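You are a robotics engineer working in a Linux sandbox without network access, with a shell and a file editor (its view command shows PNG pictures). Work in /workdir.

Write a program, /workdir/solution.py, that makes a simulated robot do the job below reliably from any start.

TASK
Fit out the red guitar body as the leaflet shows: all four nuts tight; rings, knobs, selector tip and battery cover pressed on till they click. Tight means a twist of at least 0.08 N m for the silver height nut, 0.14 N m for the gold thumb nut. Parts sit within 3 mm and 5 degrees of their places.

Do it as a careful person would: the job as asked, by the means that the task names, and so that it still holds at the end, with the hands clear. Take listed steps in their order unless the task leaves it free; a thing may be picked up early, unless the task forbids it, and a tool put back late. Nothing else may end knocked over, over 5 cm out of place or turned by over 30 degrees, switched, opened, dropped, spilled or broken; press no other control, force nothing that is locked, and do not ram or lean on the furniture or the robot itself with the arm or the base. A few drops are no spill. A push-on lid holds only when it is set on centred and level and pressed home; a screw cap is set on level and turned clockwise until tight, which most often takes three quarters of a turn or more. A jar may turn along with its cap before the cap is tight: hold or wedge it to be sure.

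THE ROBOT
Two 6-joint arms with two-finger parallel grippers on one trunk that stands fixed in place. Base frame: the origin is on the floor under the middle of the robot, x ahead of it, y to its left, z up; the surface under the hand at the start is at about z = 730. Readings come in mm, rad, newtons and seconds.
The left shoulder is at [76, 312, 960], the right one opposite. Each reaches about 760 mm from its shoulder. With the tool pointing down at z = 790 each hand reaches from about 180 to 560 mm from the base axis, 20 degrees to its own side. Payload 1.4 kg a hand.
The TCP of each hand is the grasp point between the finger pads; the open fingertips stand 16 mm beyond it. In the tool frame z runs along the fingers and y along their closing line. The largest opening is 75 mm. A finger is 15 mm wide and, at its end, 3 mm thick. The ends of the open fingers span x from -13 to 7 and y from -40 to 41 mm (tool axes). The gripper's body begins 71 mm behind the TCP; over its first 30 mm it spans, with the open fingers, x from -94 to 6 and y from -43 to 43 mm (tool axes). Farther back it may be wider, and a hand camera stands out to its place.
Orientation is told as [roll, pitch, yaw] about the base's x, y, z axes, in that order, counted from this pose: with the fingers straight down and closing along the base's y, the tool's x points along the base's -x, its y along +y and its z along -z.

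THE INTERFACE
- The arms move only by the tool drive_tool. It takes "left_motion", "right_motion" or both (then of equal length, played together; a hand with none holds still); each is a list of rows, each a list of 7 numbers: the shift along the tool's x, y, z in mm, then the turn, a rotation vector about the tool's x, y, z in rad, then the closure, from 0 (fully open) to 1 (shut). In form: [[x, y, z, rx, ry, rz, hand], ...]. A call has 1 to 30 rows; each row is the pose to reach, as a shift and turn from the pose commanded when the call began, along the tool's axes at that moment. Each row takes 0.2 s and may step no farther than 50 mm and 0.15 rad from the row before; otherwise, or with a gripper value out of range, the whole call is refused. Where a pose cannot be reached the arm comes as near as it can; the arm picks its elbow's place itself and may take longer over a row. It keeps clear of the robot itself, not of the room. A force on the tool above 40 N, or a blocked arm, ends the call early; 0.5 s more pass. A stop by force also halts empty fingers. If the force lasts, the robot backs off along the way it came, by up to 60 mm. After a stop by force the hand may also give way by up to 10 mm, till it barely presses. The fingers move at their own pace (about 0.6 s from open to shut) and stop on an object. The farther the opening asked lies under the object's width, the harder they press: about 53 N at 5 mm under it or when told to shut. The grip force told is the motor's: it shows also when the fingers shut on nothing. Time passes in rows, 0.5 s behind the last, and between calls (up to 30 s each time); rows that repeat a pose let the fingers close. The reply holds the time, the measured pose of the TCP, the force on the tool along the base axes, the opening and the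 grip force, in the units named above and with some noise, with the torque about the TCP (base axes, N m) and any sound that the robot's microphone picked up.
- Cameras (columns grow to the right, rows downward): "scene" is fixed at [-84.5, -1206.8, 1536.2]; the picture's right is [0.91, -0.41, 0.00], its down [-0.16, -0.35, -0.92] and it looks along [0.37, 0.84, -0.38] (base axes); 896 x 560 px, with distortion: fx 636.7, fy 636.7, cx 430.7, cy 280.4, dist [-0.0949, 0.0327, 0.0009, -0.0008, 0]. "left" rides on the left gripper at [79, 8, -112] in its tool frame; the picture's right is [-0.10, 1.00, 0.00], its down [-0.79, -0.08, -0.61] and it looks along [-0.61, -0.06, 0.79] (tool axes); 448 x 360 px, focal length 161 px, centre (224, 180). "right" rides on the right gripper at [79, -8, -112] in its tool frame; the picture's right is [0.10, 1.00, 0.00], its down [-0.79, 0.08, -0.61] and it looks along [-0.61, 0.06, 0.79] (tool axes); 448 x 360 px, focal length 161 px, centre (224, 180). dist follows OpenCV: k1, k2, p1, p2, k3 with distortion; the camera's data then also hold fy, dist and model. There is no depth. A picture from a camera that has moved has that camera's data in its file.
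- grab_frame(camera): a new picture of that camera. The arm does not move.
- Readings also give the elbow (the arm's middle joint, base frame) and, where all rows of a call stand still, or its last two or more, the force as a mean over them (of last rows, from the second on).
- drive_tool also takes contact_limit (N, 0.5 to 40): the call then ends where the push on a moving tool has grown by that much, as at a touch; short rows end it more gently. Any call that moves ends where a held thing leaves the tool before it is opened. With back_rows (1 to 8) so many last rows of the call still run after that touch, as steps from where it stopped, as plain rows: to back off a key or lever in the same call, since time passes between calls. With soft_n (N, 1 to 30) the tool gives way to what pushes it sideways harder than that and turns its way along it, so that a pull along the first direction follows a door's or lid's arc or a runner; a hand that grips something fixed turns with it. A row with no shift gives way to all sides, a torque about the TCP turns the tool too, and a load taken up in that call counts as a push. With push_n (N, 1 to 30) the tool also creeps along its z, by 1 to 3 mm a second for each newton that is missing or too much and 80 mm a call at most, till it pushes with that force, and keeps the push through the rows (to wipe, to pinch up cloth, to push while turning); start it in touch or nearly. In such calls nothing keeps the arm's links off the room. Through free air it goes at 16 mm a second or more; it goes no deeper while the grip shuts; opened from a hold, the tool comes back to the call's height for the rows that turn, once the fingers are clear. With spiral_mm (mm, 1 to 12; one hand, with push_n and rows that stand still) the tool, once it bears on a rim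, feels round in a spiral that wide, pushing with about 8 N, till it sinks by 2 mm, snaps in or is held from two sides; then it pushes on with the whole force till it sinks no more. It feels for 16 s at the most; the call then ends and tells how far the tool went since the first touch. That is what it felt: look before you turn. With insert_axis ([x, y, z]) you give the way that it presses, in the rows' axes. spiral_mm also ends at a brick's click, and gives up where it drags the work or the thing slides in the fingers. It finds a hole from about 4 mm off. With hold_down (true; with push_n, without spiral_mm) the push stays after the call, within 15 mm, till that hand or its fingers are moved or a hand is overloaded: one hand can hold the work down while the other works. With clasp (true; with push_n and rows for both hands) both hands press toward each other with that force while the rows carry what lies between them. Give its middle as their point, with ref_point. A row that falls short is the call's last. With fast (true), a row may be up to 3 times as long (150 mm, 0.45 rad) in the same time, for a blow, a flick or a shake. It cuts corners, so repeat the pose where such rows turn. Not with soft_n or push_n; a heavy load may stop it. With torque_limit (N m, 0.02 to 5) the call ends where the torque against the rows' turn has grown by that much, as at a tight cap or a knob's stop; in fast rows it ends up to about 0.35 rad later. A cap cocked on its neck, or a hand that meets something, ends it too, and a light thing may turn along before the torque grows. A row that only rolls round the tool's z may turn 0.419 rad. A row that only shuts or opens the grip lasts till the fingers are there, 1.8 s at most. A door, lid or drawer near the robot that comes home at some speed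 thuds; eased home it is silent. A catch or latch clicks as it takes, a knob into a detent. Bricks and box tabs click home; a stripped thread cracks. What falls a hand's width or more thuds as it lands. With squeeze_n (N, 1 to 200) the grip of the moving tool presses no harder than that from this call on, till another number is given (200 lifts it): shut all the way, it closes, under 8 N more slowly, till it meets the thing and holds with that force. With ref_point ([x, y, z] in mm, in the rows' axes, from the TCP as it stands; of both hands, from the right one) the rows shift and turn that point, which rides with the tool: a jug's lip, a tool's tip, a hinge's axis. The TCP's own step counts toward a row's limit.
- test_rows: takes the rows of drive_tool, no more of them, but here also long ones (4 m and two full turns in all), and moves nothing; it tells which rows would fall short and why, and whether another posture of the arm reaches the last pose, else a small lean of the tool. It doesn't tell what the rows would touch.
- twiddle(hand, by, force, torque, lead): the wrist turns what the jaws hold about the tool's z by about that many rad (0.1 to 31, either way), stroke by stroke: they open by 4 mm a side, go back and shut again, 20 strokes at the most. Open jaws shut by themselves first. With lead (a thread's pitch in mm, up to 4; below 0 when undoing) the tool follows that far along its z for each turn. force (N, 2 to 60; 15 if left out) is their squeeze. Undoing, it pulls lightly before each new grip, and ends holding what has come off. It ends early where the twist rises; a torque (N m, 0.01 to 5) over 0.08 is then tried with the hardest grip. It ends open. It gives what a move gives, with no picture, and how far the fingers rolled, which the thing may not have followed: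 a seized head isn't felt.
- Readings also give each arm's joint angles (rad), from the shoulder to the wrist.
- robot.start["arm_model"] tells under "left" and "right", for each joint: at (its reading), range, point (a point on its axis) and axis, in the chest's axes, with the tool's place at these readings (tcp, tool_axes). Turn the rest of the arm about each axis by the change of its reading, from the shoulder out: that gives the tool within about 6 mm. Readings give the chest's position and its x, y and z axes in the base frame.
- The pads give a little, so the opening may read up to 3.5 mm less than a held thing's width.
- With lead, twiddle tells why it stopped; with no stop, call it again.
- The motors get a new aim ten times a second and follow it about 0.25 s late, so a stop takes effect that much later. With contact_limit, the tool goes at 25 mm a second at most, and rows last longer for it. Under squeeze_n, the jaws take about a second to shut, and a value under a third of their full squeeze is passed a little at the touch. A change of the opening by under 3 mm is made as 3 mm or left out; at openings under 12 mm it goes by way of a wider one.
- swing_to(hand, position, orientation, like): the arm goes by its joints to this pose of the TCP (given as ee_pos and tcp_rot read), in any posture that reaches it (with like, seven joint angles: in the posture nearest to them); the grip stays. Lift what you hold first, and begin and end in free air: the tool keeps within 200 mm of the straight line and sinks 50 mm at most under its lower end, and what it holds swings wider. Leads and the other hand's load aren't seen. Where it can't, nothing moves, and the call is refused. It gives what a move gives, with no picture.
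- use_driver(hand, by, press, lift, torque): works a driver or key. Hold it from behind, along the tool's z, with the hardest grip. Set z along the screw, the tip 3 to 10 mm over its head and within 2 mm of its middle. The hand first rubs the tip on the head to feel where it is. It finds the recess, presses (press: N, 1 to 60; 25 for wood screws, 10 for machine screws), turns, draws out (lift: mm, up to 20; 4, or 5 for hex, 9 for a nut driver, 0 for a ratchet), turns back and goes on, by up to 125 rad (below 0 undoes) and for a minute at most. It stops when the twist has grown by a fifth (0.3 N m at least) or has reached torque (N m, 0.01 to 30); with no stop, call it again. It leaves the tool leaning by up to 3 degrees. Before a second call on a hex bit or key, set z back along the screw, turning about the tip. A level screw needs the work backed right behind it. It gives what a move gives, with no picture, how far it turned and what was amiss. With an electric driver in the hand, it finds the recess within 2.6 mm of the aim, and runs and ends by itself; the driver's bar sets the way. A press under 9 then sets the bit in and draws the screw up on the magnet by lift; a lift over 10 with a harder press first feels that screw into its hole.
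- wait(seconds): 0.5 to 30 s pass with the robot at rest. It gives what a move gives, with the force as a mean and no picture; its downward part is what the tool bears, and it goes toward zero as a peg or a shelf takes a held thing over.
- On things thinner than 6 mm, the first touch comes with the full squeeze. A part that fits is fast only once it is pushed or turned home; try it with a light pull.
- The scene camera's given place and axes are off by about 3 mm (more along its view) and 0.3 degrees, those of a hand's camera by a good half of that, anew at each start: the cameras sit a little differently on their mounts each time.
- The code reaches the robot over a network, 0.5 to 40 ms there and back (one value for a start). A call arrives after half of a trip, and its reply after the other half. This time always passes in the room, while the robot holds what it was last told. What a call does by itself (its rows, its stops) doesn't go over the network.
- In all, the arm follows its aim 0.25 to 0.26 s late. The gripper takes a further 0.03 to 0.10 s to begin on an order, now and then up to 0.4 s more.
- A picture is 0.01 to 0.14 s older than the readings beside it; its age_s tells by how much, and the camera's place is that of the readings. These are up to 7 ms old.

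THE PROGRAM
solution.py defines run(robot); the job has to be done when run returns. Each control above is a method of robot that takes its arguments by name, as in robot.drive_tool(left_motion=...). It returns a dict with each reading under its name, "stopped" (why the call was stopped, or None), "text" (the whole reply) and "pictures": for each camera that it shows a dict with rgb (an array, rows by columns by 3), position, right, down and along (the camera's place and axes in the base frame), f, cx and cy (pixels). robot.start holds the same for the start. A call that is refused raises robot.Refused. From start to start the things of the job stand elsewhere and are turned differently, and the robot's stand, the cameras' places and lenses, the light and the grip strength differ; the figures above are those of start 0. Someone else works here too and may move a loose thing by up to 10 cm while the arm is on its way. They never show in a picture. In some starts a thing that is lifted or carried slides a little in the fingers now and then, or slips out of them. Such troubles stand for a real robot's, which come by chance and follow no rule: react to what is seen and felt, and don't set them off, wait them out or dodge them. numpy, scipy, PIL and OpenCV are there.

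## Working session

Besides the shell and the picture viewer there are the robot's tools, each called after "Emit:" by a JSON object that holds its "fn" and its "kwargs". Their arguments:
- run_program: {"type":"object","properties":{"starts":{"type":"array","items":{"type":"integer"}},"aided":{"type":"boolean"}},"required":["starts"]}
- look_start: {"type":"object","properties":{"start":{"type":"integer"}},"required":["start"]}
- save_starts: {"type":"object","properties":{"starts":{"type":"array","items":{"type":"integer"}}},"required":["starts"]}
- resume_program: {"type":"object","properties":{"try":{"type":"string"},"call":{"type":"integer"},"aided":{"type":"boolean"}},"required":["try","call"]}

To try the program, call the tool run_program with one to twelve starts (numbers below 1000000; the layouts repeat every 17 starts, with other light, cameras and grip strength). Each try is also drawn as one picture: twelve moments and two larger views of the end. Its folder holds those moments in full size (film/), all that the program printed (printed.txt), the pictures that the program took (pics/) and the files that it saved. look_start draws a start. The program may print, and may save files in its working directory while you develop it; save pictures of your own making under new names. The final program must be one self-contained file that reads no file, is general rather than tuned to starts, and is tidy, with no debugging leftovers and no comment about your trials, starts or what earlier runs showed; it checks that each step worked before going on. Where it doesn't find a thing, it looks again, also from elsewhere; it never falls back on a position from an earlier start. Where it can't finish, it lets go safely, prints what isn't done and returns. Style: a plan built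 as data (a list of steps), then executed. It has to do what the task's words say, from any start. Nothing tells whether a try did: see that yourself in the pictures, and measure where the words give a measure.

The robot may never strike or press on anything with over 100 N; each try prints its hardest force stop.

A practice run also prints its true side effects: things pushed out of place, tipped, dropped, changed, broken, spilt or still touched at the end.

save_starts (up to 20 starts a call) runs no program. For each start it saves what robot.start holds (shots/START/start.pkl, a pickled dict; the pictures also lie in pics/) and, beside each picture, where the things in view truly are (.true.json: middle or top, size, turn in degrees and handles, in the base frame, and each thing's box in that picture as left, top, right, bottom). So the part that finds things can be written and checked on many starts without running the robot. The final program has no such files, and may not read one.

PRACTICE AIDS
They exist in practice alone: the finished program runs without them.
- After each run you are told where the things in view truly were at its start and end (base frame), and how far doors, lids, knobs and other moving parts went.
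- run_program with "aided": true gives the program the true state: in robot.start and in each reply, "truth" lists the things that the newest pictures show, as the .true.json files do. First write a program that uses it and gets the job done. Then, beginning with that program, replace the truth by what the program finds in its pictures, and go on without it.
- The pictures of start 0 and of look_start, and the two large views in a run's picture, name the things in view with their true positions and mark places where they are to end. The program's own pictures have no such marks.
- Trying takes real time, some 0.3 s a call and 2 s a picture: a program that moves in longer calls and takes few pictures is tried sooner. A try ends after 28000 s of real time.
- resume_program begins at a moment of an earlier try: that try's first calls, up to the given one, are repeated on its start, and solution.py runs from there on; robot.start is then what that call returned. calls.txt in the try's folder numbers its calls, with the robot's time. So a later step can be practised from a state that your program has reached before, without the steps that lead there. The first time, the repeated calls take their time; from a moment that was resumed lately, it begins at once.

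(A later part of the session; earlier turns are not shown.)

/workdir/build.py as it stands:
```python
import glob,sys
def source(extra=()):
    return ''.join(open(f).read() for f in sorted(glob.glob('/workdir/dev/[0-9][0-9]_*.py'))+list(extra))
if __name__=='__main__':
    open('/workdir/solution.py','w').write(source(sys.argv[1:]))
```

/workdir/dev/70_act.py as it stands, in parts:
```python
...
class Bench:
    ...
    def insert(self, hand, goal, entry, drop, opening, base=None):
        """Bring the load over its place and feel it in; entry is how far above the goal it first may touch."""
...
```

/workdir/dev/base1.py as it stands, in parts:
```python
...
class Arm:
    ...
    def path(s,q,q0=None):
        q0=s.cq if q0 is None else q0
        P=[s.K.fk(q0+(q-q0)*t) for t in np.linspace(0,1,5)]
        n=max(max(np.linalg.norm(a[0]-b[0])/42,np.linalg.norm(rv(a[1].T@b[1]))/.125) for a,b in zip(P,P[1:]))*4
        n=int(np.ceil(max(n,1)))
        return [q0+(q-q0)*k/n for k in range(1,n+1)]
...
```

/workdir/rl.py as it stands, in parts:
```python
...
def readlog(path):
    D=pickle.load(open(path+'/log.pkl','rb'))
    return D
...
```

```bash
cd /workdir && for f in exp/rec.py exp/cal.py exp/truth.py exp/dev.py exp/m3.py exp/survey.py lib.py rl.py vl.py truthlist.py tools.py tmp/t2.py; do echo "### $f"; cat $f; done
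```

```text
### exp/rec.py


import pickle, time, traceback
LOG = []
np.set_printoptions(suppress=True, precision=1, linewidth=200)
class Rec:
    "records every call"
    def __init__(s, robot):
        s.r, s.start, s.Refused, s.n, s.truth, s.t = robot, robot.start, robot.Refused, 0, robot.start.get('truth'), 0
    def __getattr__(s, name):
        def call(**kw):
            rep = getattr(s.r, name)(**kw); s.n += 1; s.t = rep.get('t', s.t)
            if rep.get('truth'): s.truth = rep['truth']
            keep = dict(rep)
            if keep.get('pictures'): keep['pictures'] = {c: {**p, 'rgb': cv2.imencode('.png', np.ascontiguousarray(p['rgb']), [cv2.IMWRITE_PNG_COMPRESSION, 1])[1]} for c, p in keep['pictures'].items()}
            LOG.append(dict(n=s.n, call=name, args=kw, reply=keep))
            return rep
        return call
def note(**kw): LOG.append(dict(call='note', **kw))
def dump(robot, hands):
    pickle.dump(dict(log=LOG, start=robot.start, geo={h.side: {k: v for k, v in h.geometry.__dict__.items() if k != 'chain'} for h in hands}), open('log.pkl', 'wb'))
### exp/cal.py
MARKS = [(s, np.eye(4)) for s in (*POCKETS.values(), BOARD_EDGE)]
def snap(hand, tag):
    v = hand.look(); ok = learn_from(hand, v, MARKS)
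    note(tag=tag, side=hand.side, q=v.q, lag=v.lag, width=hand.width, pose=v.pose, tool=v.tool, ok=ok)
    return v
def calibrate(hand):
    hand.relax()
    hand.geometry.fit_mount([hand.robot.start['pictures'][hand.side]], 75.)
    find_body(hand, MARKS)
    views = []
    for x, y, d, tilt, turn, lean in ((-30, 0, 230, .3, .9, 0), (-60, 0, 210, .1, 1.5, .3), (0, -30, 210, .6, .4, -.3), (-40, 0, 200, 0, -.5, .3), (-30, 0, 220, .4, -1.4, -.1), (-60, -20, 190, .7, -.3, .1)):
        T = hand.reachable_gaze(np.array([x, y, 0.]), d, tilt, turn, lean)
        if T is not None:
            hand.travel(T, 4); views.append(snap(hand, 'cal'))
    return views
### exp/truth.py
NAMES = {'black guitar pickup': BLACK_PICKUP, 'silver guitar pickup': SILVER_PICKUP, 'silver guitar bridge': BRIDGE, 'gold tailpiece': TAILPIECE, 'silver control plate': PLATE, 'pickup selector': SELECTOR, 'blue preamp battery': BATTERY, 'cream pickup ring': RING, 'silver height nut': HEIGHT_NUT, 'gold thumb nut': THUMB_NUT, 'black control knob': KNOB, 'orange selector tip': TIP, 'black battery cover': COVER}
def truth_part(t, body):
    "a rough Part from a truth entry; the tilt's direction is a guess"
    if t['name'] not in NAMES or 'centre' not in t: return None
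    body = frame([*body[:2, 3], 778], rot(np.arctan2(body[1, 0], body[0, 0]) * Z))
    tilt = np.radians(t.get('tilt') or 0)
    R = rot(np.radians(t['yaw']) * Z) @ rot((tilt if tilt > .9 else 0) * X)
    return Part(NAMES[t['name']], inv(body) @ frame(t['centre'], R), spread([3, 3, 1], [.02, .02, .05]) if tilt < .03 else spread(3, .2))
### exp/dev.py
def say(text): print(text); note(tag='say', text=text)
def true_parts(bench, robot):
    body = bench.hands[0].geometry.body; seen = {}
    for e in LOG:
        for t in (e.get('reply') or {}).get('truth') or []:
            if 'centre' in t: seen[(t['name'], tuple(np.round(np.array(t['centre']) / 8)))] = t
    return [p for p in (truth_part(t, body) for t in seen.values()) if p]
def true_near(hand, part):
    "truth of the nearest thing of that kind, in the guitar frame"
    ps = [(p, t) for p, t in ((truth_part(t, hand.geometry.body), t) for t in hand.robot.truth) if p and p.kind is part.kind]
    if not ps: return None
    p, t = min(ps, key=lambda a: np.linalg.norm(a[0].place - part.place))
    return '%s yaw %s tilt %s' % (t['centre'], t['yaw'], t.get('tilt'))
def start_up(robot, sides=('left', 'right')):
    bench = Bench(robot)
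    for hand in sorted(bench.hands, key=lambda h: h.q[0]): hand.travel(PARKED, 0)
    bench.hands = [h for h in bench.hands if h.side in sides]
    for hand in bench.hands:
        bench.use(hand); calibrate(hand)
    bench.parts = true_parts(bench, robot)
    return bench
def nearest(bench, kind): return min([p for p in bench.parts if p.kind is kind and not p.fitted], key=lambda p: np.linalg.norm(p.place) + 300 * (abs(p.pose[2, 2]) < .9))
def reading(hand):
    r = hand.reply; s = hand.side
    return 'z %.1f F %s T %s w %.1f ff %.1f' % (hand.pose[2, 3], r[s + '_ft_force'], r[s + '_wrist_torque'], hand.width, r[s + '_finger_force'])
### exp/m3.py
def extra(text): return ' | '.join(l for l in text.split('\n') if not l.startswith(('left_', 'right_', 'chest', 'head', 't:', 'left joints', 'right joints')))
def run(robot):
    robot = Rec(robot); bench = None
    try:
        bench = start_up(robot, ('left',)); h = bench.hands[0]
        for kind, at, entry, drop, sq in ((TAILPIECE, (TAIL_X, 0, 8), 23.5, 6, 0), (HEIGHT_NUT, (BRIDGE_X, -BRIDGE_Y, 10), 15, 2, 10), (HEIGHT_NUT, (BRIDGE_X, BRIDGE_Y, 10), 15, 2, 30)):
            part = nearest(bench, kind); say(kind.name); goal = frame(at)
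            move = bench.pick(part, goal, drop)
            tool = bench.insert(h, goal, entry, drop, move.pinch.opening)
            z = (h.pose @ h.hold)[2, 3]
            bench.let_go(h, move.pinch.opening); part.fitted = True; part.pose = frame([*at[:2], z])
            h.look(); say('%.1f %s' % (z, true_near(h, part)))
            if not sq: continue
            for stroke in range(6):
                _, T, turn = plan_stroke([h], bench.ground(part), part)
                h.opening = 32.
                if stroke == 0 or np.linalg.norm(twist_to(T, T0)[3:]) > .01: h.glide(raised(h.pose, 25), shake=0, step=10); h.travel(raised(T, 25), 0)
                else: h.circle(raised(frame(part.place, rot(-turn * Z)) @ frame(-part.place) @ T, 2), part.place, turn)
                T0 = T; h.settle(T, 1.2); h.grip(0, squeeze_n=sq); out = []
                for k in range(4):
                    S = frame(part.place, rot(-turn * k / 4 * Z)) @ frame(-part.place) @ T
                    h.circle(S, part.place, -turn / 4, 2.); r = h.reply; h.look()
                    tr = [t for t in robot.truth if t['name'] == 'silver height nut' and t['centre'][2] > 770]; tr = min(tr, key=lambda t: np.linalg.norm(truth_part(t, h.geometry.body).place - part.place)) if tr else dict(centre=[0, 0, 0], yaw=0)
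                    out.append('z%.1f e6 %.0f Tz %.2f y%d/%d%s' % (h.pose[2, 3] - T[2, 3] + part.place[2], (h.aim - h.q)[5] * 1e3, r['left_wrist_torque'][2], tr['yaw'], tr['centre'][2], extra(r['text'])))
                say('%d tilt %.2f turn %.1f w %.1f: ' % (stroke, angle(T[:3, 2], -Z), turn, h.width) + '; '.join(out))
                part.pose = frame([*at[:2], max(5, tr['centre'][2] - 779)])
                h.grip(32, squeeze_n=200)
            h.glide(raised(h.pose, 30), shake=0, step=10)
    except Exception:
        traceback.print_exc()
    dump(robot, bench.hands)
### exp/survey.py
def run(robot):
    robot = Rec(robot); hands = [Hand(robot, s) for s in ('left', 'right')]; rng = np.random.default_rng()
    try:
        for hand in sorted(hands, key=lambda h: h.q[0]): hand.travel(PARKED, 0)
        for hand in hands:
            calibrate(hand); g = hand.geometry; m = -hand.chain.mirror
            print(hand.side, g.body[:3, 3], np.degrees(rotvec(g.body[:3, :3])), len(g.sightings))
            for x, y in ((0, -190), (220, -140), (400, -140), (420, 90), (240, 90)):
                T = hand.reachable_gaze(np.array([m * x, y, -36.]), 250, .1)
                if T is not None:
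                    hand.travel(T, 4); snap(hand, 'survey')
            back = inv(frame([*g.body[:2, 3], 778], g.body[:3, :3]))
            seen = {}
            for e in LOG:
                for t in (e.get('reply') or {}).get('truth') or []: seen[(t['name'], tuple(np.round(np.array(t['centre']) / 8)))] = t
            ts = [t for t in seen.values() if 'size' in t and max(t['size']) < 110 and 'plug' not in t['name'] and t['centre'][1] * hand.chain.mirror > -60]
            ts.sort(key=lambda t: -abs(t['centre'][1]))
            for t in ts:
                p = apply(back, t['centre']); p[2] = t['centre'][2] - 778
                for k in range(2):
                    for tries in range(40):
                        turn = rng.uniform(-1.5, 1.5); tilt = rng.uniform(-.1, .1) if k == 0 and tries < 15 else rng.uniform(0, .7)
                        out = p - apply(inv(g.body), hand.chain.shoulder)
                        R = rot(np.arctan2(out[1], out[0]) * Z) @ rot(turn * Z) @ rot(-tilt * Y) @ DOWN
                        T = frame(p + [*rng.uniform(-15, 15, 2), rng.uniform(45, 70) if k == 0 else rng.uniform(70, 130)], R)
                        if hand.chain.room(g.rough_joints(T)) > .08 and hand.lowest(T) > (-5 if p[0] ** 2 > 260 ** 2 else 25) and apply(T, HAND_CORNERS)[:, 1].max() < (400 if abs(p[0]) > 330 else 200): break
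                    else:
                        T = hand.reachable_gaze(p, rng.uniform(170, 230), .3, rng.uniform(-.5, .5))
                    if T is not None:
                        hand.opening = 75. if k else float(rng.uniform(25, 75))
                        hand.travel(T, 4); snap(hand, 'part')
            hand.opening = 75.
            hand.travel(PARKED)
    except Exception:
        traceback.print_exc()
    dump(robot, hands)
### lib.py
import build,pickle,inspect,time,glob,sys
exec(compile(build.source(),'<lib>','exec'))
from tools import montage
from scipy.spatial import cKDTree
np.set_printoptions(suppress=True,precision=2,linewidth=200)
def campose(pic): return frame(pic['position'],rot(rotvec(np.c_[pic['right'],pic['down'],pic['along']])))
def defaults(f): return {k:v.default for k,v in inspect.signature(f).parameters.items() if isinstance(v.default,float)}
def aspieces(p): return [(p,np.eye(4))] if isinstance(p,Shape) else p
def refine(make,params,groups,its=4,sd=2.,reach=2,verbose=True,fixed=()):
    "groups: dicts views,pose,cov,prior,screens,arg"
    P=dict(params); keys=[k for k in P if k not in fixed]
    for it in range(its):
        A=np.eye(len(keys))/sd**2; b=np.array([(params[k]-P[k]) for k in keys])/sd**2; sc=[]; cache={}
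        for g in groups:
            arg=g.get('arg',())
            if arg not in cache:
                base=aspieces(make(*arg,**P)); pts=lambda pc:np.vstack([apply(T,s.edges[:,:3]) for s,T in pc]); p0=pts(base); D=[]
                for k in keys:
                    p1=pts(aspieces(make(*arg,**{**P,k:P[k]+.01}))); d=(p1[cKDTree(p1).query(p0)[1]]-p0)/.01; d[np.linalg.norm(d,axis=1)>6]=0; D.append(d)
                cache[arg]=(base,cKDTree(p0),np.stack(D,-1))
            base,tree,D=cache[arg]
            r=fit(g['views'],base,g['pose'],g['cov'],(3,2),g['prior'],g.get('screens',())); g['pose']=r.pose; g['score']=r.score; sc.append(r.score)
            ev=[e for e in (edge_evidence(v,base,r.pose,reach,g.get('screens',())) for v in g['views']) if e is not None]
            if not ev or r.score<g.get('least',.15): continue
            pt,sl,w,off,st=(np.concatenate(x) for x in zip(*ev))
            J=np.einsum('ni,nik->nk',sl[:,:3]@r.pose[:3,:3],D[tree.query(apply(inv(r.pose),pt))[1]])
            m=st*np.exp(-.5*(off/(.5*reach))**2); sh=m/(m.sum(1,keepdims=True)+.1); W=w*sh.sum(1); y=w*(sh*off).sum(1)
            S=np.linalg.inv(g['cov']); App=sl.T@(sl*W[:,None])+S; Apk=sl.T@(J*W[:,None]); bp=sl.T@y+S@twist_to(r.pose,g['prior'])
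            K=np.linalg.solve(App,Apk); A+=J.T@(J*W[:,None])-Apk.T@K; b+=J.T@y-K.T@bp
        d=np.linalg.solve(A,b)
        for k,x in zip(keys,d): P[k]+=float(x)
    if verbose: print('score %.3f'%np.mean(sc),', '.join('%s=%.1f'%(k,P[k]) for k in keys),'| last step %.2f'%np.abs(d).max())
    return P
def draw(view,pieces,T,im=None,s=3,col=(0,255,0),screens=()):
    if im is None: im=cv2.resize(view.rgb[...,::-1],None,fx=s,fy=s,interpolation=cv2.INTER_CUBIC)
    for sh,L in aspieces(pieces):
        e=sh.seen_from(apply(inv(T@L),view.eye)); p=apply(T@L,e[:,:3]); p=p[view.shows(p,2,screens)]
        for u in (view.project(p)[0]+.5)*s-.5: cv2.circle(im,(int(u[0]*16),int(u[1]*16)),10,col,-1,cv2.LINE_AA,4)
    return im
def cut(im,view,p,r,s=3,out=None):
    u=(view.project(np.array(p,float))[0]+.5)*s
    o=cv2.getRectSubPix(im,(int(2*r*s),)*2,(float(u[0]),float(u[1])))[::-1,::-1].copy()
    return cv2.resize(o,(out,out),interpolation=cv2.INTER_AREA) if out else o
### rl.py
"read run logs"
from lib import *
def readlog(path):
    D=pickle.load(open(path+'/log.pkl','rb'))
    return D
def picture(e):
    p=dict(next(iter(e['reply']['pictures'].values()))); p['rgb']=cv2.imdecode(p['rgb'],1); return p
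### vl.py
"overlay of the fit notes of a run: vl.py RUN first last [radius]"
from rl import *
def show(run,a,b,r=45,tags=('load','fit'),out='tmp/a.png',s=4,cols=4,kind=None):
    d=readlog(run); ims=[]; pic=None; K={k.name:k for k in globals().values() if isinstance(k,Kind)}
    for e in d['log']:
        if e['call']=='grab_frame': pic=e
        if e.get('tag') in tags and a<=pic['n']<=b and kind in (None,e['kind']):
            v=View(picture(pic),e['view']); im=draw(v,K[e['kind']].shape,e['pose'],s=s)
            im=draw(v,[(p,np.eye(4)) for p in (POSTS,*POCKETS.values())],np.eye(4),im,s,(255,255,0))
            c=cut(im,v,e['pose'][:3,3]-[0,0,8*(e['tag']=='load')],r,s,380); cv2.putText(c,'%d %s %.2f'%(pic['n'],e['tag'],e['score']),(4,16),0,.55,(0,255,255),2); ims.append(c)
            if 'twist' in e: print(pic['n'],e['kind'],e['twist'][:3],np.degrees(e['twist'][3:]),'%.2f'%e['score'],e['pose'][:3,3])
    montage(ims,cols,out)
if __name__=='__main__': show('runs/'+sys.argv[1],int(sys.argv[2]),int(sys.argv[3]),*map(int,sys.argv[4:5]),**({'kind':sys.argv[5]} if len(sys.argv)>5 else {}))
### truthlist.py
import json,glob,sys
from collections import defaultdict
by=defaultdict(list)
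keys=set()
for i in range(17):
    seen={}
    for c in ['scene','left','right']:
        for t in json.load(open(f'shots/{i}/pics/000_{c}.true.json'))['things']:
            seen[(t['name'],tuple(t.get('centre',t.get('top'))))]=t
            keys|=set(t)
    for (n,c),t in seen.items(): by[n].append((i,t))
print(keys)
for n,l in by.items():
    print(n, l[0][1]['size'])
    print('   ', ' | '.join('%d:(%d,%d,%d) y%d%s'%(i,*t['centre'],t['yaw'],(' T%d'%t['tilt']) if t['tilt'] else '') for i,t in l))
### tools.py
import cv2, numpy as np, json, pickle, glob
def montage(files, cols, out, scale=1.0, crop=None):
    ims=[]
    for f in files:
        im=cv2.imread(f) if isinstance(f,str) else f
        if crop: im=im[crop[1]:crop[3],crop[0]:crop[2]]
        if scale!=1: im=cv2.resize(im,None,fx=scale,fy=scale,interpolation=cv2.INTER_CUBIC if scale>1 else cv2.INTER_AREA)
        ims.append(im)
    h=max(i.shape[0] for i in ims); w=max(i.shape[1] for i in ims)
    rows=(len(ims)+cols-1)//cols
    M=np.zeros((rows*h,cols*w,3),np.uint8)
    for k,i in enumerate(ims):
        r,c=divmod(k,cols); M[r*h:r*h+i.shape[0],c*w:c*w+i.shape[1]]=i
    cv2.imwrite(out,M)
def proj(pic,X):
    X=np.atleast_2d(X)-pic['position']; z=X@pic['along']
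    return np.stack([pic['cx']+pic['f']*(X@pic['right'])/z,pic['cy']+pic['f']*(X@pic['down'])/z],-1)
def crop(rgb,uv,r,scale,flip=True):
    M=np.array([[scale,0,(r-uv[0])*scale],[0,scale,(r-uv[1])*scale]],float)
    o=cv2.warpAffine(np.ascontiguousarray(rgb[...,::-1]),M,(int(2*r*scale),)*2,flags=cv2.INTER_CUBIC)
    return o[::-1,::-1].copy() if flip else o
def rect(pic,O,ex,ey,x0,x1,y0,y1,s,interp=cv2.INTER_CUBIC):
    "picture on the plane O+x*ex+y*ey; x right, y up"
    xs=np.arange(x0,x1,1/s); ys=np.arange(y1,y0,-1/s)
    X,Y=np.meshgrid(xs,ys); P=np.array(O)+X[...,None]*np.array(ex)+Y[...,None]*np.array(ey)
    uv=proj(pic,P.reshape(-1,3)).reshape(*X.shape,2).astype(np.float32)-0.5
    return cv2.remap(np.ascontiguousarray(pic['rgb'][...,::-1]),uv[...,0],uv[...,1],interp)
def grid(im,x0,x1,y0,y1,s,step=20):
    for x in range(int(np.ceil(x0/step))*step,x1,step):
        u=int((x-x0)*s); cv2.line(im,(u,0),(u,8),(255,255,0),1); cv2.putText(im,str(x),(u-10,20),0,.35,(255,255,0),1)
        for y in range(int(np.ceil(y0/step))*step,y1,step): cv2.circle(im,(u,int((y1-y)*s)),1,(255,255,0),-1)
    for y in range(int(np.ceil(y0/step))*step,y1,step):
        v=int((y1-y)*s); cv2.putText(im,str(y),(2,v+4),0,.35,(255,255,0),1)
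    return im
### tmp/t2.py
import sys; sys.path.insert(0,'/workdir')
from lib import *
import json
exec(open('/workdir/exp/truth.py').read())
CEN={0:(530,-12),1:(555,-58),2:(579,50),3:(517,-5),4:(564,-56),5:(519,-11),6:(513,-50),7:(559,-4),8:(565,34),9:(467,42),10:(562,-106),16:(464,-106)}
GO={TAILPIECE:(TAIL_X,0,8.5,6),HEIGHT_NUT:(BRIDGE_X,37,5.5,2),BRIDGE:(BRIDGE_X,0,14.5,6),THUMB_NUT:(TAIL_X,41,21,2),SILVER_PICKUP:(-28.5,0,-2,8),BLACK_PICKUP:(47.6,0,-2,8),RING:(47.6,0,4,2),BATTERY:(*BATTERY_AT,-9,12),SELECTOR:(*SELECTOR_AT,6,5),PLATE:(*PLATE_AT,2,5),COVER:(*BATTERY_AT,4,2),KNOB:(PLATE_AT[0]-27.6,PLATE_AT[1],14.5,1),TIP:(*SELECTOR_AT,24,1)}
for L in map(int,sys.argv[1:]):
    st=pickle.load(open(f'shots/{L}/start.pkl','rb')); rb=SimpleNamespace(start=st); hands=[Hand(rb,s) for s in ('left','right')]
    body=frame([*CEN[L],778],rot(-np.pi/2*Z))
    for h in hands: h.geometry.reset(body)
    seen={}
    for c in ['scene','left','right']:
        for t in json.load(open(f'shots/{L}/pics/000_{c}.true.json'))['things']: seen[(t['name'],tuple(t.get('centre',t.get('top'))))]=t
    parts=[p for p in (truth_part(t,body) for t in seen.values()) if p]
    for p in parts:
        t=time.time(); gr=Ground([q for q in parts if q is not p]); G=GO[p.kind]
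        m=plan_move(hands,gr,p,frame(G[:3]),G[3])
        print(L,p.kind.name,apply(body,p.place).round(),'T%d'%np.degrees(angle(p.pose[:3,2],Z)),'NONE' if m is None else '%s cost %.1f tilt %d pinch %d %s'%(m.hand.side,m.cost,np.degrees(angle(m.tool[:3,2],-Z)),p.kind.pinches.index(m.pinch),'final' if m.final else apply(body,m.target[:3,3]).round()),'%.1fs'%(time.time()-t))
```

View /workdir/start0/pics/000_scene.png

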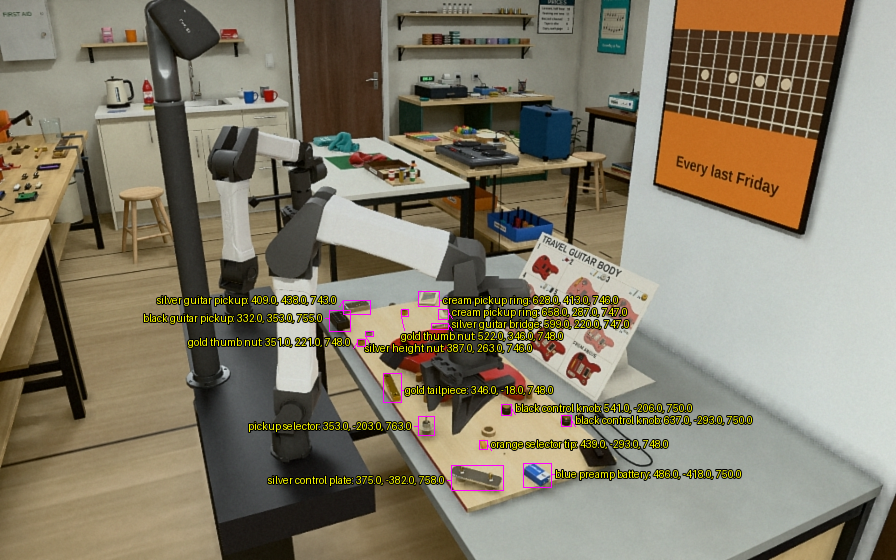

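```bash
cd /workdir && python3 truthlist.py | cut -c1-1300 && ls runs runs/016_start9 && cat runs/016_start9/printed.txt | tail -30
```

```text
{'foot_top_z', 'name', 'tilt', 'box', 'size', 'centre', 'yaw'}
black guitar pickup [38.0, 70.0, 26.0]
    0:(332,353,755) y-177 | 1:(387,88,755) y-69 | 2:(544,452,755) y59 | 3:(508,421,754) y25 T18 | 4:(531,351,755) y-18 | 5:(455,432,751) y158 T13 | 6:(483,253,755) y89 | 7:(554,408,755) y-173 | 8:(520,480,751) y122 T16 | 9:(436,425,755) y-90 | 10:(559,250,755) y-2 | 11:(458,269,755) y174 | 12:(288,274,755) y-114 | 13:(407,455,755) y-27 | 14:(396,324,755) y105 | 15:(413,433,749) y88 T24 | 16:(414,262,755) y-58
silver guitar pickup [38.0, 70.0, 26.0]
    0:(409,438,743) y92 | 1:(536,245,755) y-90 | 2:(455,427,755) y-26 | 3:(495,287,755) y169 | 4:(536,245,755) y-90 | 5:(562,293,755) y-88 | 6:(364,387,749) y-80 T24 | 7:(462,446,749) y90 T90 | 8:(536,345,755) y-90 | 9:(439,356,755) y-123 | 10:(522,180,755) y87 | 11:(370,135,752) y17 T22 | 12:(455,396,755) y-4 | 13:(336,297,755) y-154 | 14:(490,232,755) y-47 | 15:(511,363,755) y-161 | 16:(436,195,755) y-90
silver guitar bridge [14.0, 92.0, 10.0]
    0:(599,220,747) y-90 | 1:(472,364,747) y-13 | 2:(677,251,747) y-69 | 3:(599,220,747) y-90 | 4:(724,11,735) y-3 | 5:(599,220,747) y-90 | 6:(471,330,747) y55 | 7:(411,151,747) y175 | 8:(649,270,747) y-90 | 9:(505,451,747) y-16 | 10:(658,129,747) y89 | 11:(676,155,747) y69 | 12:(565,223,747) y-102 | 13:(549,270,747) y-90 | 14:(287,203,747) y-173 | 15:(559,268,747) y-109 | 16:(549,120,747) y-90
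gold tailpiece [18.0, 102.0, 13.0]
    0:(346,-18,748) y-7 | 1:(467,236,748) y-173 | 2:(536,272,748) y-90 | 3:(332,183,748) y-161 | 4:(536,172,748) y-90 | 5:(420,211,748) y71 | 6:(319,-93,745) y162 T21 | 7:(371,245,736) y0 | 8:(441,244,748) y-86 | 9:(295,455,748) y21 | 10:(389,155,748) y-25 | 11:(530,240,748) y167 | 12:(436,222,748) y-90 | 13:(477,319,748) y2 | 14:(445,148,748) y85 | 15:(486,222,748) y-90 | 16:(436,122,748) y-90
silver control plate [92.0, 30.0, 33.0]
    0:(375,-382,758) y134 | 1:(650,-394,758) y47 | 2:(713,-279,755) y-177 T11 | 3:(680,-289,754) y-25 T39 | 4:(518,-421,758) y91 | 5:(639,-251,758) y17 | 6:(675,-368,754) y-167 T13 | 7:(483,-438,754) y42 T13 | 8:(687,-295,758) y-122 | 9:(615,-261,754) y120 T13 | 10:(543,-543,754) y-148 T12 | 11:(638,-480,758) y-21 | 12:(437,-341,758) y99 | 13:(548,-211,758) y33 | 14:(374,-318,758) y-28 | 15:(593,-334,758) y159 | 16:(506,-478,758) y-61
pickup selector [32.0, 32.0, 42.0]
    0:(353,-203,763) y-30 | 1:(724,-306,751) y132 | 2:(516,-334,763) y160 | 3:(554,-284,763) y1 | 4:(494,-277,763) y73 | 5:(627,-418,763) y-157 | 6:(467,-364,763) y36 | 7:(584,-324,763) y-161 | 8:(399,-171,763) y-154 | 9:(579,-341,763) y171 | 10:(444,-473,763) y-42 | 11:(400,-130,763) y88 | 12:(263,16,751) y-22 | 13:(282,-68,763) y88 | 14:(285,-347,763) y62 | 15:(382,-360,763) y2 | 16:(411,-570,746) y-59 T64
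blue preamp battery [48.0, 26.0, 17.0]
    0:(486,-418,750) y-76 | 1:(564,-319,750) y-15 | 2:(371,-173,746) y-112 T26 | 3:(617,-225,750) y-49 | 4:(363,-38,738) y-81 | 5:(373,-375,750) y53 | 6:(544,-354,750) y104 | 7:(421,-239,750) y176 | 8:(394,-302,750) y-24 | 9:(455,-304,750) y83 | 10:(390,-342,750) y-14 | 11:(375,-276,748) y-150 T25 | 12:(288,-114,750) y21 | 13:(500,-332,750) y135 | 14:(620,-443,744) y-89 T50 | 15:(398,-233,750) y-2 | 16:(525,-355,750) y22
cream pickup ring [52.0, 92.0, 8.0]
    0:(628,413,746) y149 | 0:(658,287,747) y76 T1 | 1:(716,362,743) y112 T7 | 1:(649,245,746) y-90 | 2:(644,447,746) y-153 | 2:(604,339,746) y-103 | 3:(668,384,745) y-115 T12 | 3:(599,295,746) y-90 | 4:(630,362,746) y49 | 4:(653,174,746) y-115 | 5:(605,425,743) y-82 T17 | 5:(678,293,747) y-61 T1 | 6:(671,342,743) y69 T10 | 6:(642,240,746) y-115 T1 | 7:(630,412,746) y-159 | 7:(701,289,747) y75 T1 | 8:(682,462,746) y-57 T14 | 8:(436,399,746) y-8 | 9:(604,371,747) y-128 T1 | 10:(700,330,742) y-11 T9 | 10:(649,195,746) y-90 | 11:(440,377,743) y54 T12 | 11:(674,231,746) y-80 | 12:(592,433,741) y89 T15 | 12:(573,286,746) y94 | 13:(584,449,746) y-72 | 13:(558,325,746) y-91 | 14:(496,319,746) y89 | 14:(608,315,746) y127 | 15:(656,381,744) y-179 T15 | 15:(422,336,746) y6 | 16:(605,330,742) y78 T15 | 16:(598,200,746) y-24
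silver height nut [20.0, 20.0, 8.0]
    0:(518,433,734) y175 | 0:(387,263,746) y-177 | 1:(619,326,746) y2 | 1:(371,250,734) y-74 | 2:(359,433,734) y29 T180 | 2:(453,307,746) y-113 | 3:(383,403,746) y-70 | 3:(368,296,746) y31 | 4:(362,246,734) y109 | 4:(410,248,746) y-166 | 5:(395,269,746) y-89 | 5:(347,280,746) y-33 | 6:(409,147,746) y-85 | 6:(345,318,746) y-169 | 7:(677,202,746) y153 | 7:(420,304,746) y-147 | 8:(441,285,746) y-158 | 8:(374,443,740) y30 T51 | 9:(282,169,746) y-36 | 9:(435,273,746) y-15 | 10:(563,111,746) y-86 | 10:(436,322,740) y-11 T50 | 11:(537,153,746) y-133 | 11:(394,287,746) y-134 | 12:(401,388,746) y-109 | 12:(296,433,734) y-65 | 13:(295,385,746) y-59 | 13:(265,176,734) y-67 | 14:(290,331,746) y71 | 15:(354,248,746) y131 | 15:(394,254,746) y175 | 16:(280,334,734) y75 | 16:(286,115,746) y-169
gold thumb nut [21.0, 21.0, 12.0]
    0:(522,346,748) y-32 | 0:(351,221,748) y82 | 1:(371,172,741) y-163 T42 | 1:(403,323,748) y-104 | 2:(368,176,740) y86 T90 | 2:(366,339,740) y-86 T90 | 3:(314,267,740) y-84 T90 | 3:(435,240,748) y96 | 4:(388,72,748) y-131 | 4:(403,330,748) y64 | 5:(311,209,736) y-11 | 5:(313,353,740) y-74 T90 | 6:(352,110,748) y-155 | 6:(344,274,748) y-50 | 7:(588,220,748) y-108 | 7:(366,337,740) y-81 T90 | 8:(369,331,736) y30 | 8:(362,214,736) y178 | 9:(263,77,740) y-82 T90 | 9:(623,240,736) y94 | 10:(383,274,748) y-19 | 10:(407,65,748) y-10 | 11:(363,-41,736) y-118 | 11:(361,58,736) y95 | 12:(330,367,748) y-114 | 12:(475,316,748) y-63 | 13:(292,18,748) y-121 | 13:(276,484,736) y-163 | 14:(270,290,740) y-93 T90 | 15:(353,330,748) y56 | 15:(352,401,748) y110 | 16:(346,218,748) y-21 | 16:(284,-79,748) y118
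black control knob [21.0, 21.0, 17.0]
    0:(541,-206,750) y105 | 0:(637,-293,750) y-141 | 1:(396,-443,750) y161 | 1:(400,-129,750) y28 | 2:(402,113,750) y131 | 2:(547,-238,750) y-28 | 3:(499,-212,750) y-70 | 3:(339,-291,750) y-179 | 4:(737,-301,740) y-79 T89 | 4:(549,-260,750) y-167 | 5:(428,-230,750) y-136 | 5:(437,-330,750) y-24 | 6:(413,-271,750) y20 | 6:(622,-263,750) y67 | 7:(534,-345,750) y89 | 8:(469,-355,750) y3 | 9:(337,-161,750) y9 | 9:(492,-206,750) y88 | 10:(705,-367,750) y-32 | 10:(567,-423,750) y134 | 11:(404,-62,750) y-98 | 11:(406,-358,750) y82 | 12:(297,-396,750) y-10 | 12:(576,-395,750) y77 | 13:(283,-227,750) y-116 | 13:(340,-202,750) y-42 | 14:(606,-327,750) y9 | 14:(476,-273,750) y-167 | 15:(340,-97,750) y-42 | 15:(467,-299,750) y119 | 16:(425,-315,750) y-141 | 16:(269,-418,738) y18
orange selector tip [12.0, 12.0, 19.0]
    0:(439,-293,748) y162 T89 | 1:(349,-351,736) y113 T86 | 2:(430,-206,748) y58 T89 | 3:(604,-388,748) y-28 T89 | 4:(421,-251,748) y177 T90 | 5:(482,-375,748) y75 T89 | 6:(467,-435,748) y89 T89 | 7:(406,-184,748) y63 T89 | 8:(568,-284,748) y152 T90 | 9:(455,-225,748) y124 T89 | 10:(402,-236,748) y68 T89 | 12:(382,-230,748) y-114 T90 | 14:(425,-444,748) y-117 T90 | 15:(432,-339,748) y100 T89 | 16:(469,-547,736) y-68 T90
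black battery cover [66.0, 58.0, 18.0]
    7:(445,-327,751) y-179 | 8:(608,-194,751) y-159 | 9:(405,-380,748) y8 T10 | 11:(476,-476,751) y-82 | 13:(421,-356,751) y-100 | 14:(311,-451,751) y-9
travel guitar work board [850.0, 330.0, 32.0]
    14:(446,-60,746) y-90
runs:
002_start1
003_start9
004_start4
004_start9
005_start9
006_start9
007_start16
007_start4
007_start9
008_start7
008_start8
009_start0
009_start2
010_start1
010_start10
010_start2
010_start3
010_start5
010_start6
010_start7
010_start8
011_start16
011_start9
012_start16
012_start9
013_start16
013_start4
014_start0
014_start16
014_start4
015_start16
015_start4
015_start9
016_start9

runs/016_start9:
calls.txt
film
film.png
log.pkl
pics
printed.txt
solution.py
  peck 0 aim [0. 0.] landed [ 0.9  0.2 24.4] now [ 1.2  0.5 15.4]
  down: miss [0.9 0.7 1.7] [ 0.1 -0.1  0. ] F [1.0, 0.1, -0.5] lift 0.0
8.7 [467.0, 169.0, 787.0] yaw 90.0 tilt 0
height nut
  hover score 0.67
  hover score 0.66
  left cost 2.1 tilt 0.01 final True miss [-0.6 -1.1 -1.4] width 18.6 of 20
  peck 0 aim [0. 0.] landed [-0.3 -1.1 13. ] now [-0.7 -0.5  8.7]
  down: miss [0.3 0.3 2.2] [ 0.3 -0.3  0.1] F [-2.2, 1.1, -0.1] lift 0.0
11.0 [429.0, 123.0, 789.0] yaw -89.0 tilt 0
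0 tilt 0.00 turn 3.1 w 18.4: z10.5 e6 -18 Tz 0.04 y-127/789; z10.5 e6 -29 Tz 0.07 y-171/789; z11.0 e6 -28 Tz 0.05 y144/789; z10.8 e6 -32 Tz 0.03 y99/789
1 tilt 0.00 turn 3.1 w 18.2: z9.7 e6 -31 Tz 0.08 y54/788; z9.6 e6 -24 Tz 0.08 y9/788; z10.4 e6 -23 Tz 0.06 y-36/788; z10.1 e6 -35 Tz 0.01 y-80/788
2 tilt 0.00 turn 3.1 w 18.2: z7.9 e6 -29 Tz 0.05 y-126/788; z7.8 e6 -27 Tz 0.08 y-171/788; z8.2 e6 -29 Tz 0.05 y144/788; z8.0 e6 -30 Tz 0.04 y99/788
3 tilt 0.00 turn 3.1 w 18.2: z8.5 e6 -29 Tz 0.05 y55/788; z8.4 e6 -28 Tz 0.04 y9/788; z9.3 e6 -25 Tz 0.05 y-36/787; z9.0 e6 -36 Tz 0.07 y-80/787
4 tilt 0.00 turn 3.1 w 18.0: z7.4 e6 -28 Tz 0.04 y-125/787; z7.4 e6 -23 Tz 0.06 y-170/787; z7.9 e6 -16 Tz 0.04 y144/787; z7.7 e6 -26 Tz 0.05 y100/787
5 tilt 0.00 turn 3.1 w 18.4: z7.0 e6 -29 Tz 0.08 y55/787; z6.9 e6 -20 Tz 0.07 y9/787; z7.4 e6 -28 Tz 0.07 y-36/787; z7.2 e6 -25 Tz 0.06 y-81/787
height nut
  hover score 0.88
  left cost 2.1 tilt 0.00 final True miss [-0.7  1.5  0.2] width 18.0 of 20
  peck 0 aim [0. 0.] landed [ 0.3 -0.4 15.2] now [-0.1 -0.5 14.7]
  peck 1 aim [-0.5  0.8] landed [ 0.  -0.  14.9] now [ 0.1 -0.1 14.6]
  peck 2 aim [-0.8  1. ] landed [-0.4  0.6 14.4] now [-1.6  0.8  9. ]
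  down: miss [1.1 0.6 0.9] [ 0.3 -0.1  0. ] F [0.6, -0.7, -1.9] lift 0.0
10.0 [503.0, 123.0, 789.0] yaw 53.0 tilt 0
0 tilt 0.13 turn 3.1 w 17.8: z7.8 e6 -15 Tz 0.09 y8/789; z8.0 e6 -28 Tz 0.06 y-36/789; z8.5 e6 -29 Tz 0.08 y-81/789; z8.5 e6 -28 Tz 0.05 y-126/788
1 tilt 0.13 turn 3.1 w 17.8: z6.8 e6 -27 Tz 0.03 y-171/788; z6.9 e6 -39 Tz 0.12 y145/788; z7.4 e6 -36 Tz 0.15 y100/788; z7.6 e6 -40 Tz 0.15 y55/788
2 tilt 0.13 turn 3.1 w 18.0: z8.2 e6 -28 Tz 0.05 y10/788; z8.4 e6 -29 Tz 0.07 y-35/788; z8.7 e6 -33 Tz 0.06 y-80/788; z8.9 e6 -34 Tz 0.03 y-125/788
3 tilt 0.13 turn 3.1 w 17.8: z7.0 e6 -31 Tz 0.06 y-170/788; z7.4 e6 -31 Tz 0.06 y145/788; z7.9 e6 -33 Tz 0.08 y100/787; z7.7 e6 -31 Tz 0.03 y55/787
4 tilt 0.13 turn 3.1 w 18.0: z6.3 e6 -32 Tz 0.04 y10/787; z6.5 e6 -32 Tz 0.05 y-35/787; z6.8 e6 -30 Tz 0.04 y-80/787; z6.7 e6 -33 Tz 0.06 y-125/787
5 tilt 0.13 turn 3.1 w 17.8: z7.0 e6 -32 Tz 0.06 y-170/787; z7.1 e6 -30 Tz 0.05 y145/787; z7.7 e6 -32 Tz 0.02 y100/787; z7.5 e6 -23 Tz 0.07 y54/786
```

```bash
cd /workdir
for s in 1 2 3 6 8 10; do echo "== $s"; tail -4 runs/010_start$s/printed.txt | cut -c1-200; done; python3 - <<'E'
import sys; sys.path.insert(0,'/workdir')
from rl import *
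d=readlog('runs/016_start9'); names={}
for e in d['log']:
    for t in (e.get('reply') or {}).get('truth') or []: names[t['name']]=t
for k,t in names.items(): print(k,{a:b for a,b in t.items() if a not in('name',)})
print([e['reply']['text'] for e in d['log'] if e['call']=='drive_tool'][-3])
print([list(e['reply'].keys()) for e in d['log'] if e['call']=='drive_tool'][-3])
E
```

```text
== 1
  File "solution.py", line 856, in run
    ts = [t for t in seen.values() if max(t['size']) < 110 and 'plug' not in t['name'] and t['centre'][1] * hand.chain.mirror > -60]
                                          ~^^^^^^^^
KeyError: 'size'
== 2
  File "solution.py", line 856, in run
    ts = [t for t in seen.values() if max(t['size']) < 110 and 'plug' not in t['name'] and t['centre'][1] * hand.chain.mirror > -60]
                                          ~^^^^^^^^
KeyError: 'size'
== 3
  File "solution.py", line 856, in run
    ts = [t for t in seen.values() if max(t['size']) < 110 and 'plug' not in t['name'] and t['centre'][1] * hand.chain.mirror > -60]
                                          ~^^^^^^^^
KeyError: 'size'
== 6
  File "solution.py", line 856, in run
    ts = [t for t in seen.values() if max(t['size']) < 110 and 'plug' not in t['name'] and t['centre'][1] * hand.chain.mirror > -60]
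                                          ~^^^^^^^^
KeyError: 'size'
== 8
  File "solution.py", line 856, in run
    ts = [t for t in seen.values() if max(t['size']) < 110 and 'plug' not in t['name'] and t['centre'][1] * hand.chain.mirror > -60]
                                          ~^^^^^^^^
KeyError: 'size'
== 10
  File "solution.py", line 856, in run
    ts = [t for t in seen.values() if max(t['size']) < 110 and 'plug' not in t['name'] and t['centre'][1] * hand.chain.mirror > -60]
                                          ~^^^^^^^^
KeyError: 'size'
black guitar pickup {'centre': [436.0, 425.0, 755.0], 'size': [38.0, 70.0, 26.0], 'yaw': -90.0, 'tilt': 0, 'foot_top_z': [742.0, 768.0]}
silver guitar pickup {'centre': [439.0, 356.0, 755.0], 'size': [38.0, 70.0, 26.0], 'yaw': -123.0, 'tilt': 0, 'foot_top_z': [742.0, 768.0]}
silver guitar bridge {'centre': [505.0, 451.0, 747.0], 'size': [14.0, 92.0, 10.0], 'yaw': -16.0, 'tilt': 0, 'foot_top_z': [742.0, 752.0]}
gold tailpiece {'centre': [466.0, 170.0, 787.0], 'size': [18.0, 102.0, 13.0], 'yaw': 90.0, 'tilt': 0, 'foot_top_z': [781.0, 794.0]}
silver control plate {'centre': [615.0, -261.0, 754.0], 'size': [92.0, 30.0, 33.0], 'yaw': 120.0, 'tilt': 13, 'foot_top_z': [727.0, 780.0]}
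pickup selector {'centre': [579.0, -341.0, 763.0], 'size': [32.0, 32.0, 42.0], 'yaw': 171.0, 'tilt': 0, 'foot_top_z': [742.0, 784.0]}
blue preamp battery {'centre': [455.0, -304.0, 750.0], 'size': [48.0, 26.0, 17.0], 'yaw': 83.0, 'tilt': 0, 'foot_top_z': [742.0, 759.0]}
cream pickup ring {'centre': [604.0, 371.0, 747.0], 'size': [52.0, 92.0, 8.0], 'yaw': -128.0, 'tilt': 1, 'foot_top_z': [742.0, 751.0]}
silver height nut {'centre': [502.0, 124.0, 786.0], 'size': [20.0, 20.0, 8.0], 'yaw': 54.0, 'tilt': 0, 'foot_top_z': [782.0, 790.0]}
gold thumb nut {'centre': [623.0, 240.0, 736.0], 'size': [21.0, 21.0, 12.0], 'yaw': 94.0, 'tilt': 0, 'foot_top_z': [730.0, 742.0]}
black control knob {'centre': [492.0, -206.0, 750.0], 'size': [21.0, 21.0, 17.0], 'yaw': 88.0, 'tilt': 0, 'foot_top_z': [742.0, 759.0]}
orange selector tip {'centre': [455.0, -225.0, 748.0], 'size': [12.0, 12.0, 19.0], 'yaw': 124.0, 'tilt': 89, 'foot_top_z': [740.0, 757.0]}
black battery cover {'centre': [405.0, -380.0, 748.0], 'size': [66.0, 58.0, 18.0], 'yaw': 8.0, 'tilt': 10, 'foot_top_z': [733.0, 762.0]}
t: 467.1
left_ee_pos: [502.6, 124.5, 797.2]
left_tcp_rot: [-0.01, -0.145, -1.829]
left_ft_force: [5.8, -2.5, -0.1]
left_wrist_torque: [0.1, -0.05, 0.07]
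left_width: 17.8
left_finger_force: 31.7
left_joint angles: [0.417, 0.963, 0.0, 1.121, 1.044, 1.426, -1.41]
left_elbow: [277.0, 204.2, 1110.0]
right_ee_pos: [235.5, -463.3, 985.8]
right_tcp_rot: [-0.003, 0.008, -0.75]
right_ft_force: [0.0, -0.2, -0.1]
right_wrist_torque: [-0.01, 0.0, 0.04]
right_width: 75.0
right_finger_force: 0.1
right_joint angles: [-0.747, 0.051, 0.0, 1.751, 1.347, 1.574, 0.003]
right_elbow: [85.0, -322.9, 1224.0]
left joints allow a turn about the tool's z of: [0.524, -3.665]
chest position: [-0.0, 0.0, 959.9]
chest axes: [[1.0, 0.0, 0.0], [0.0, 1.0, 0.0], [0.0, 0.0, 1.0]]
head pan, tilt: [0.173, 1.052]
['stopped', 'text', 't', 'left_ee_pos', 'left_tcp_rot', 'left_ft_force', 'left_wrist_torque', 'left_width', 'left_finger_force', 'left_joint angles', 'left_elbow', 'right_ee_pos', 'right_tcp_rot', 'right_ft_force', 'right_wrist_torque', 'right_width', 'right_finger_force', 'right_joint angles', 'right_elbow', "left joints allow a turn about the tool's z of", 'chest position', 'chest axes', 'head pan, tilt', 'truth', 'pictures']
```

```bash
cd /workdir && python3 build.py exp/rec.py exp/cal.py exp/survey.py && python3 -c "exec(open('solution.py').read())"
```

```text
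(no output)
```

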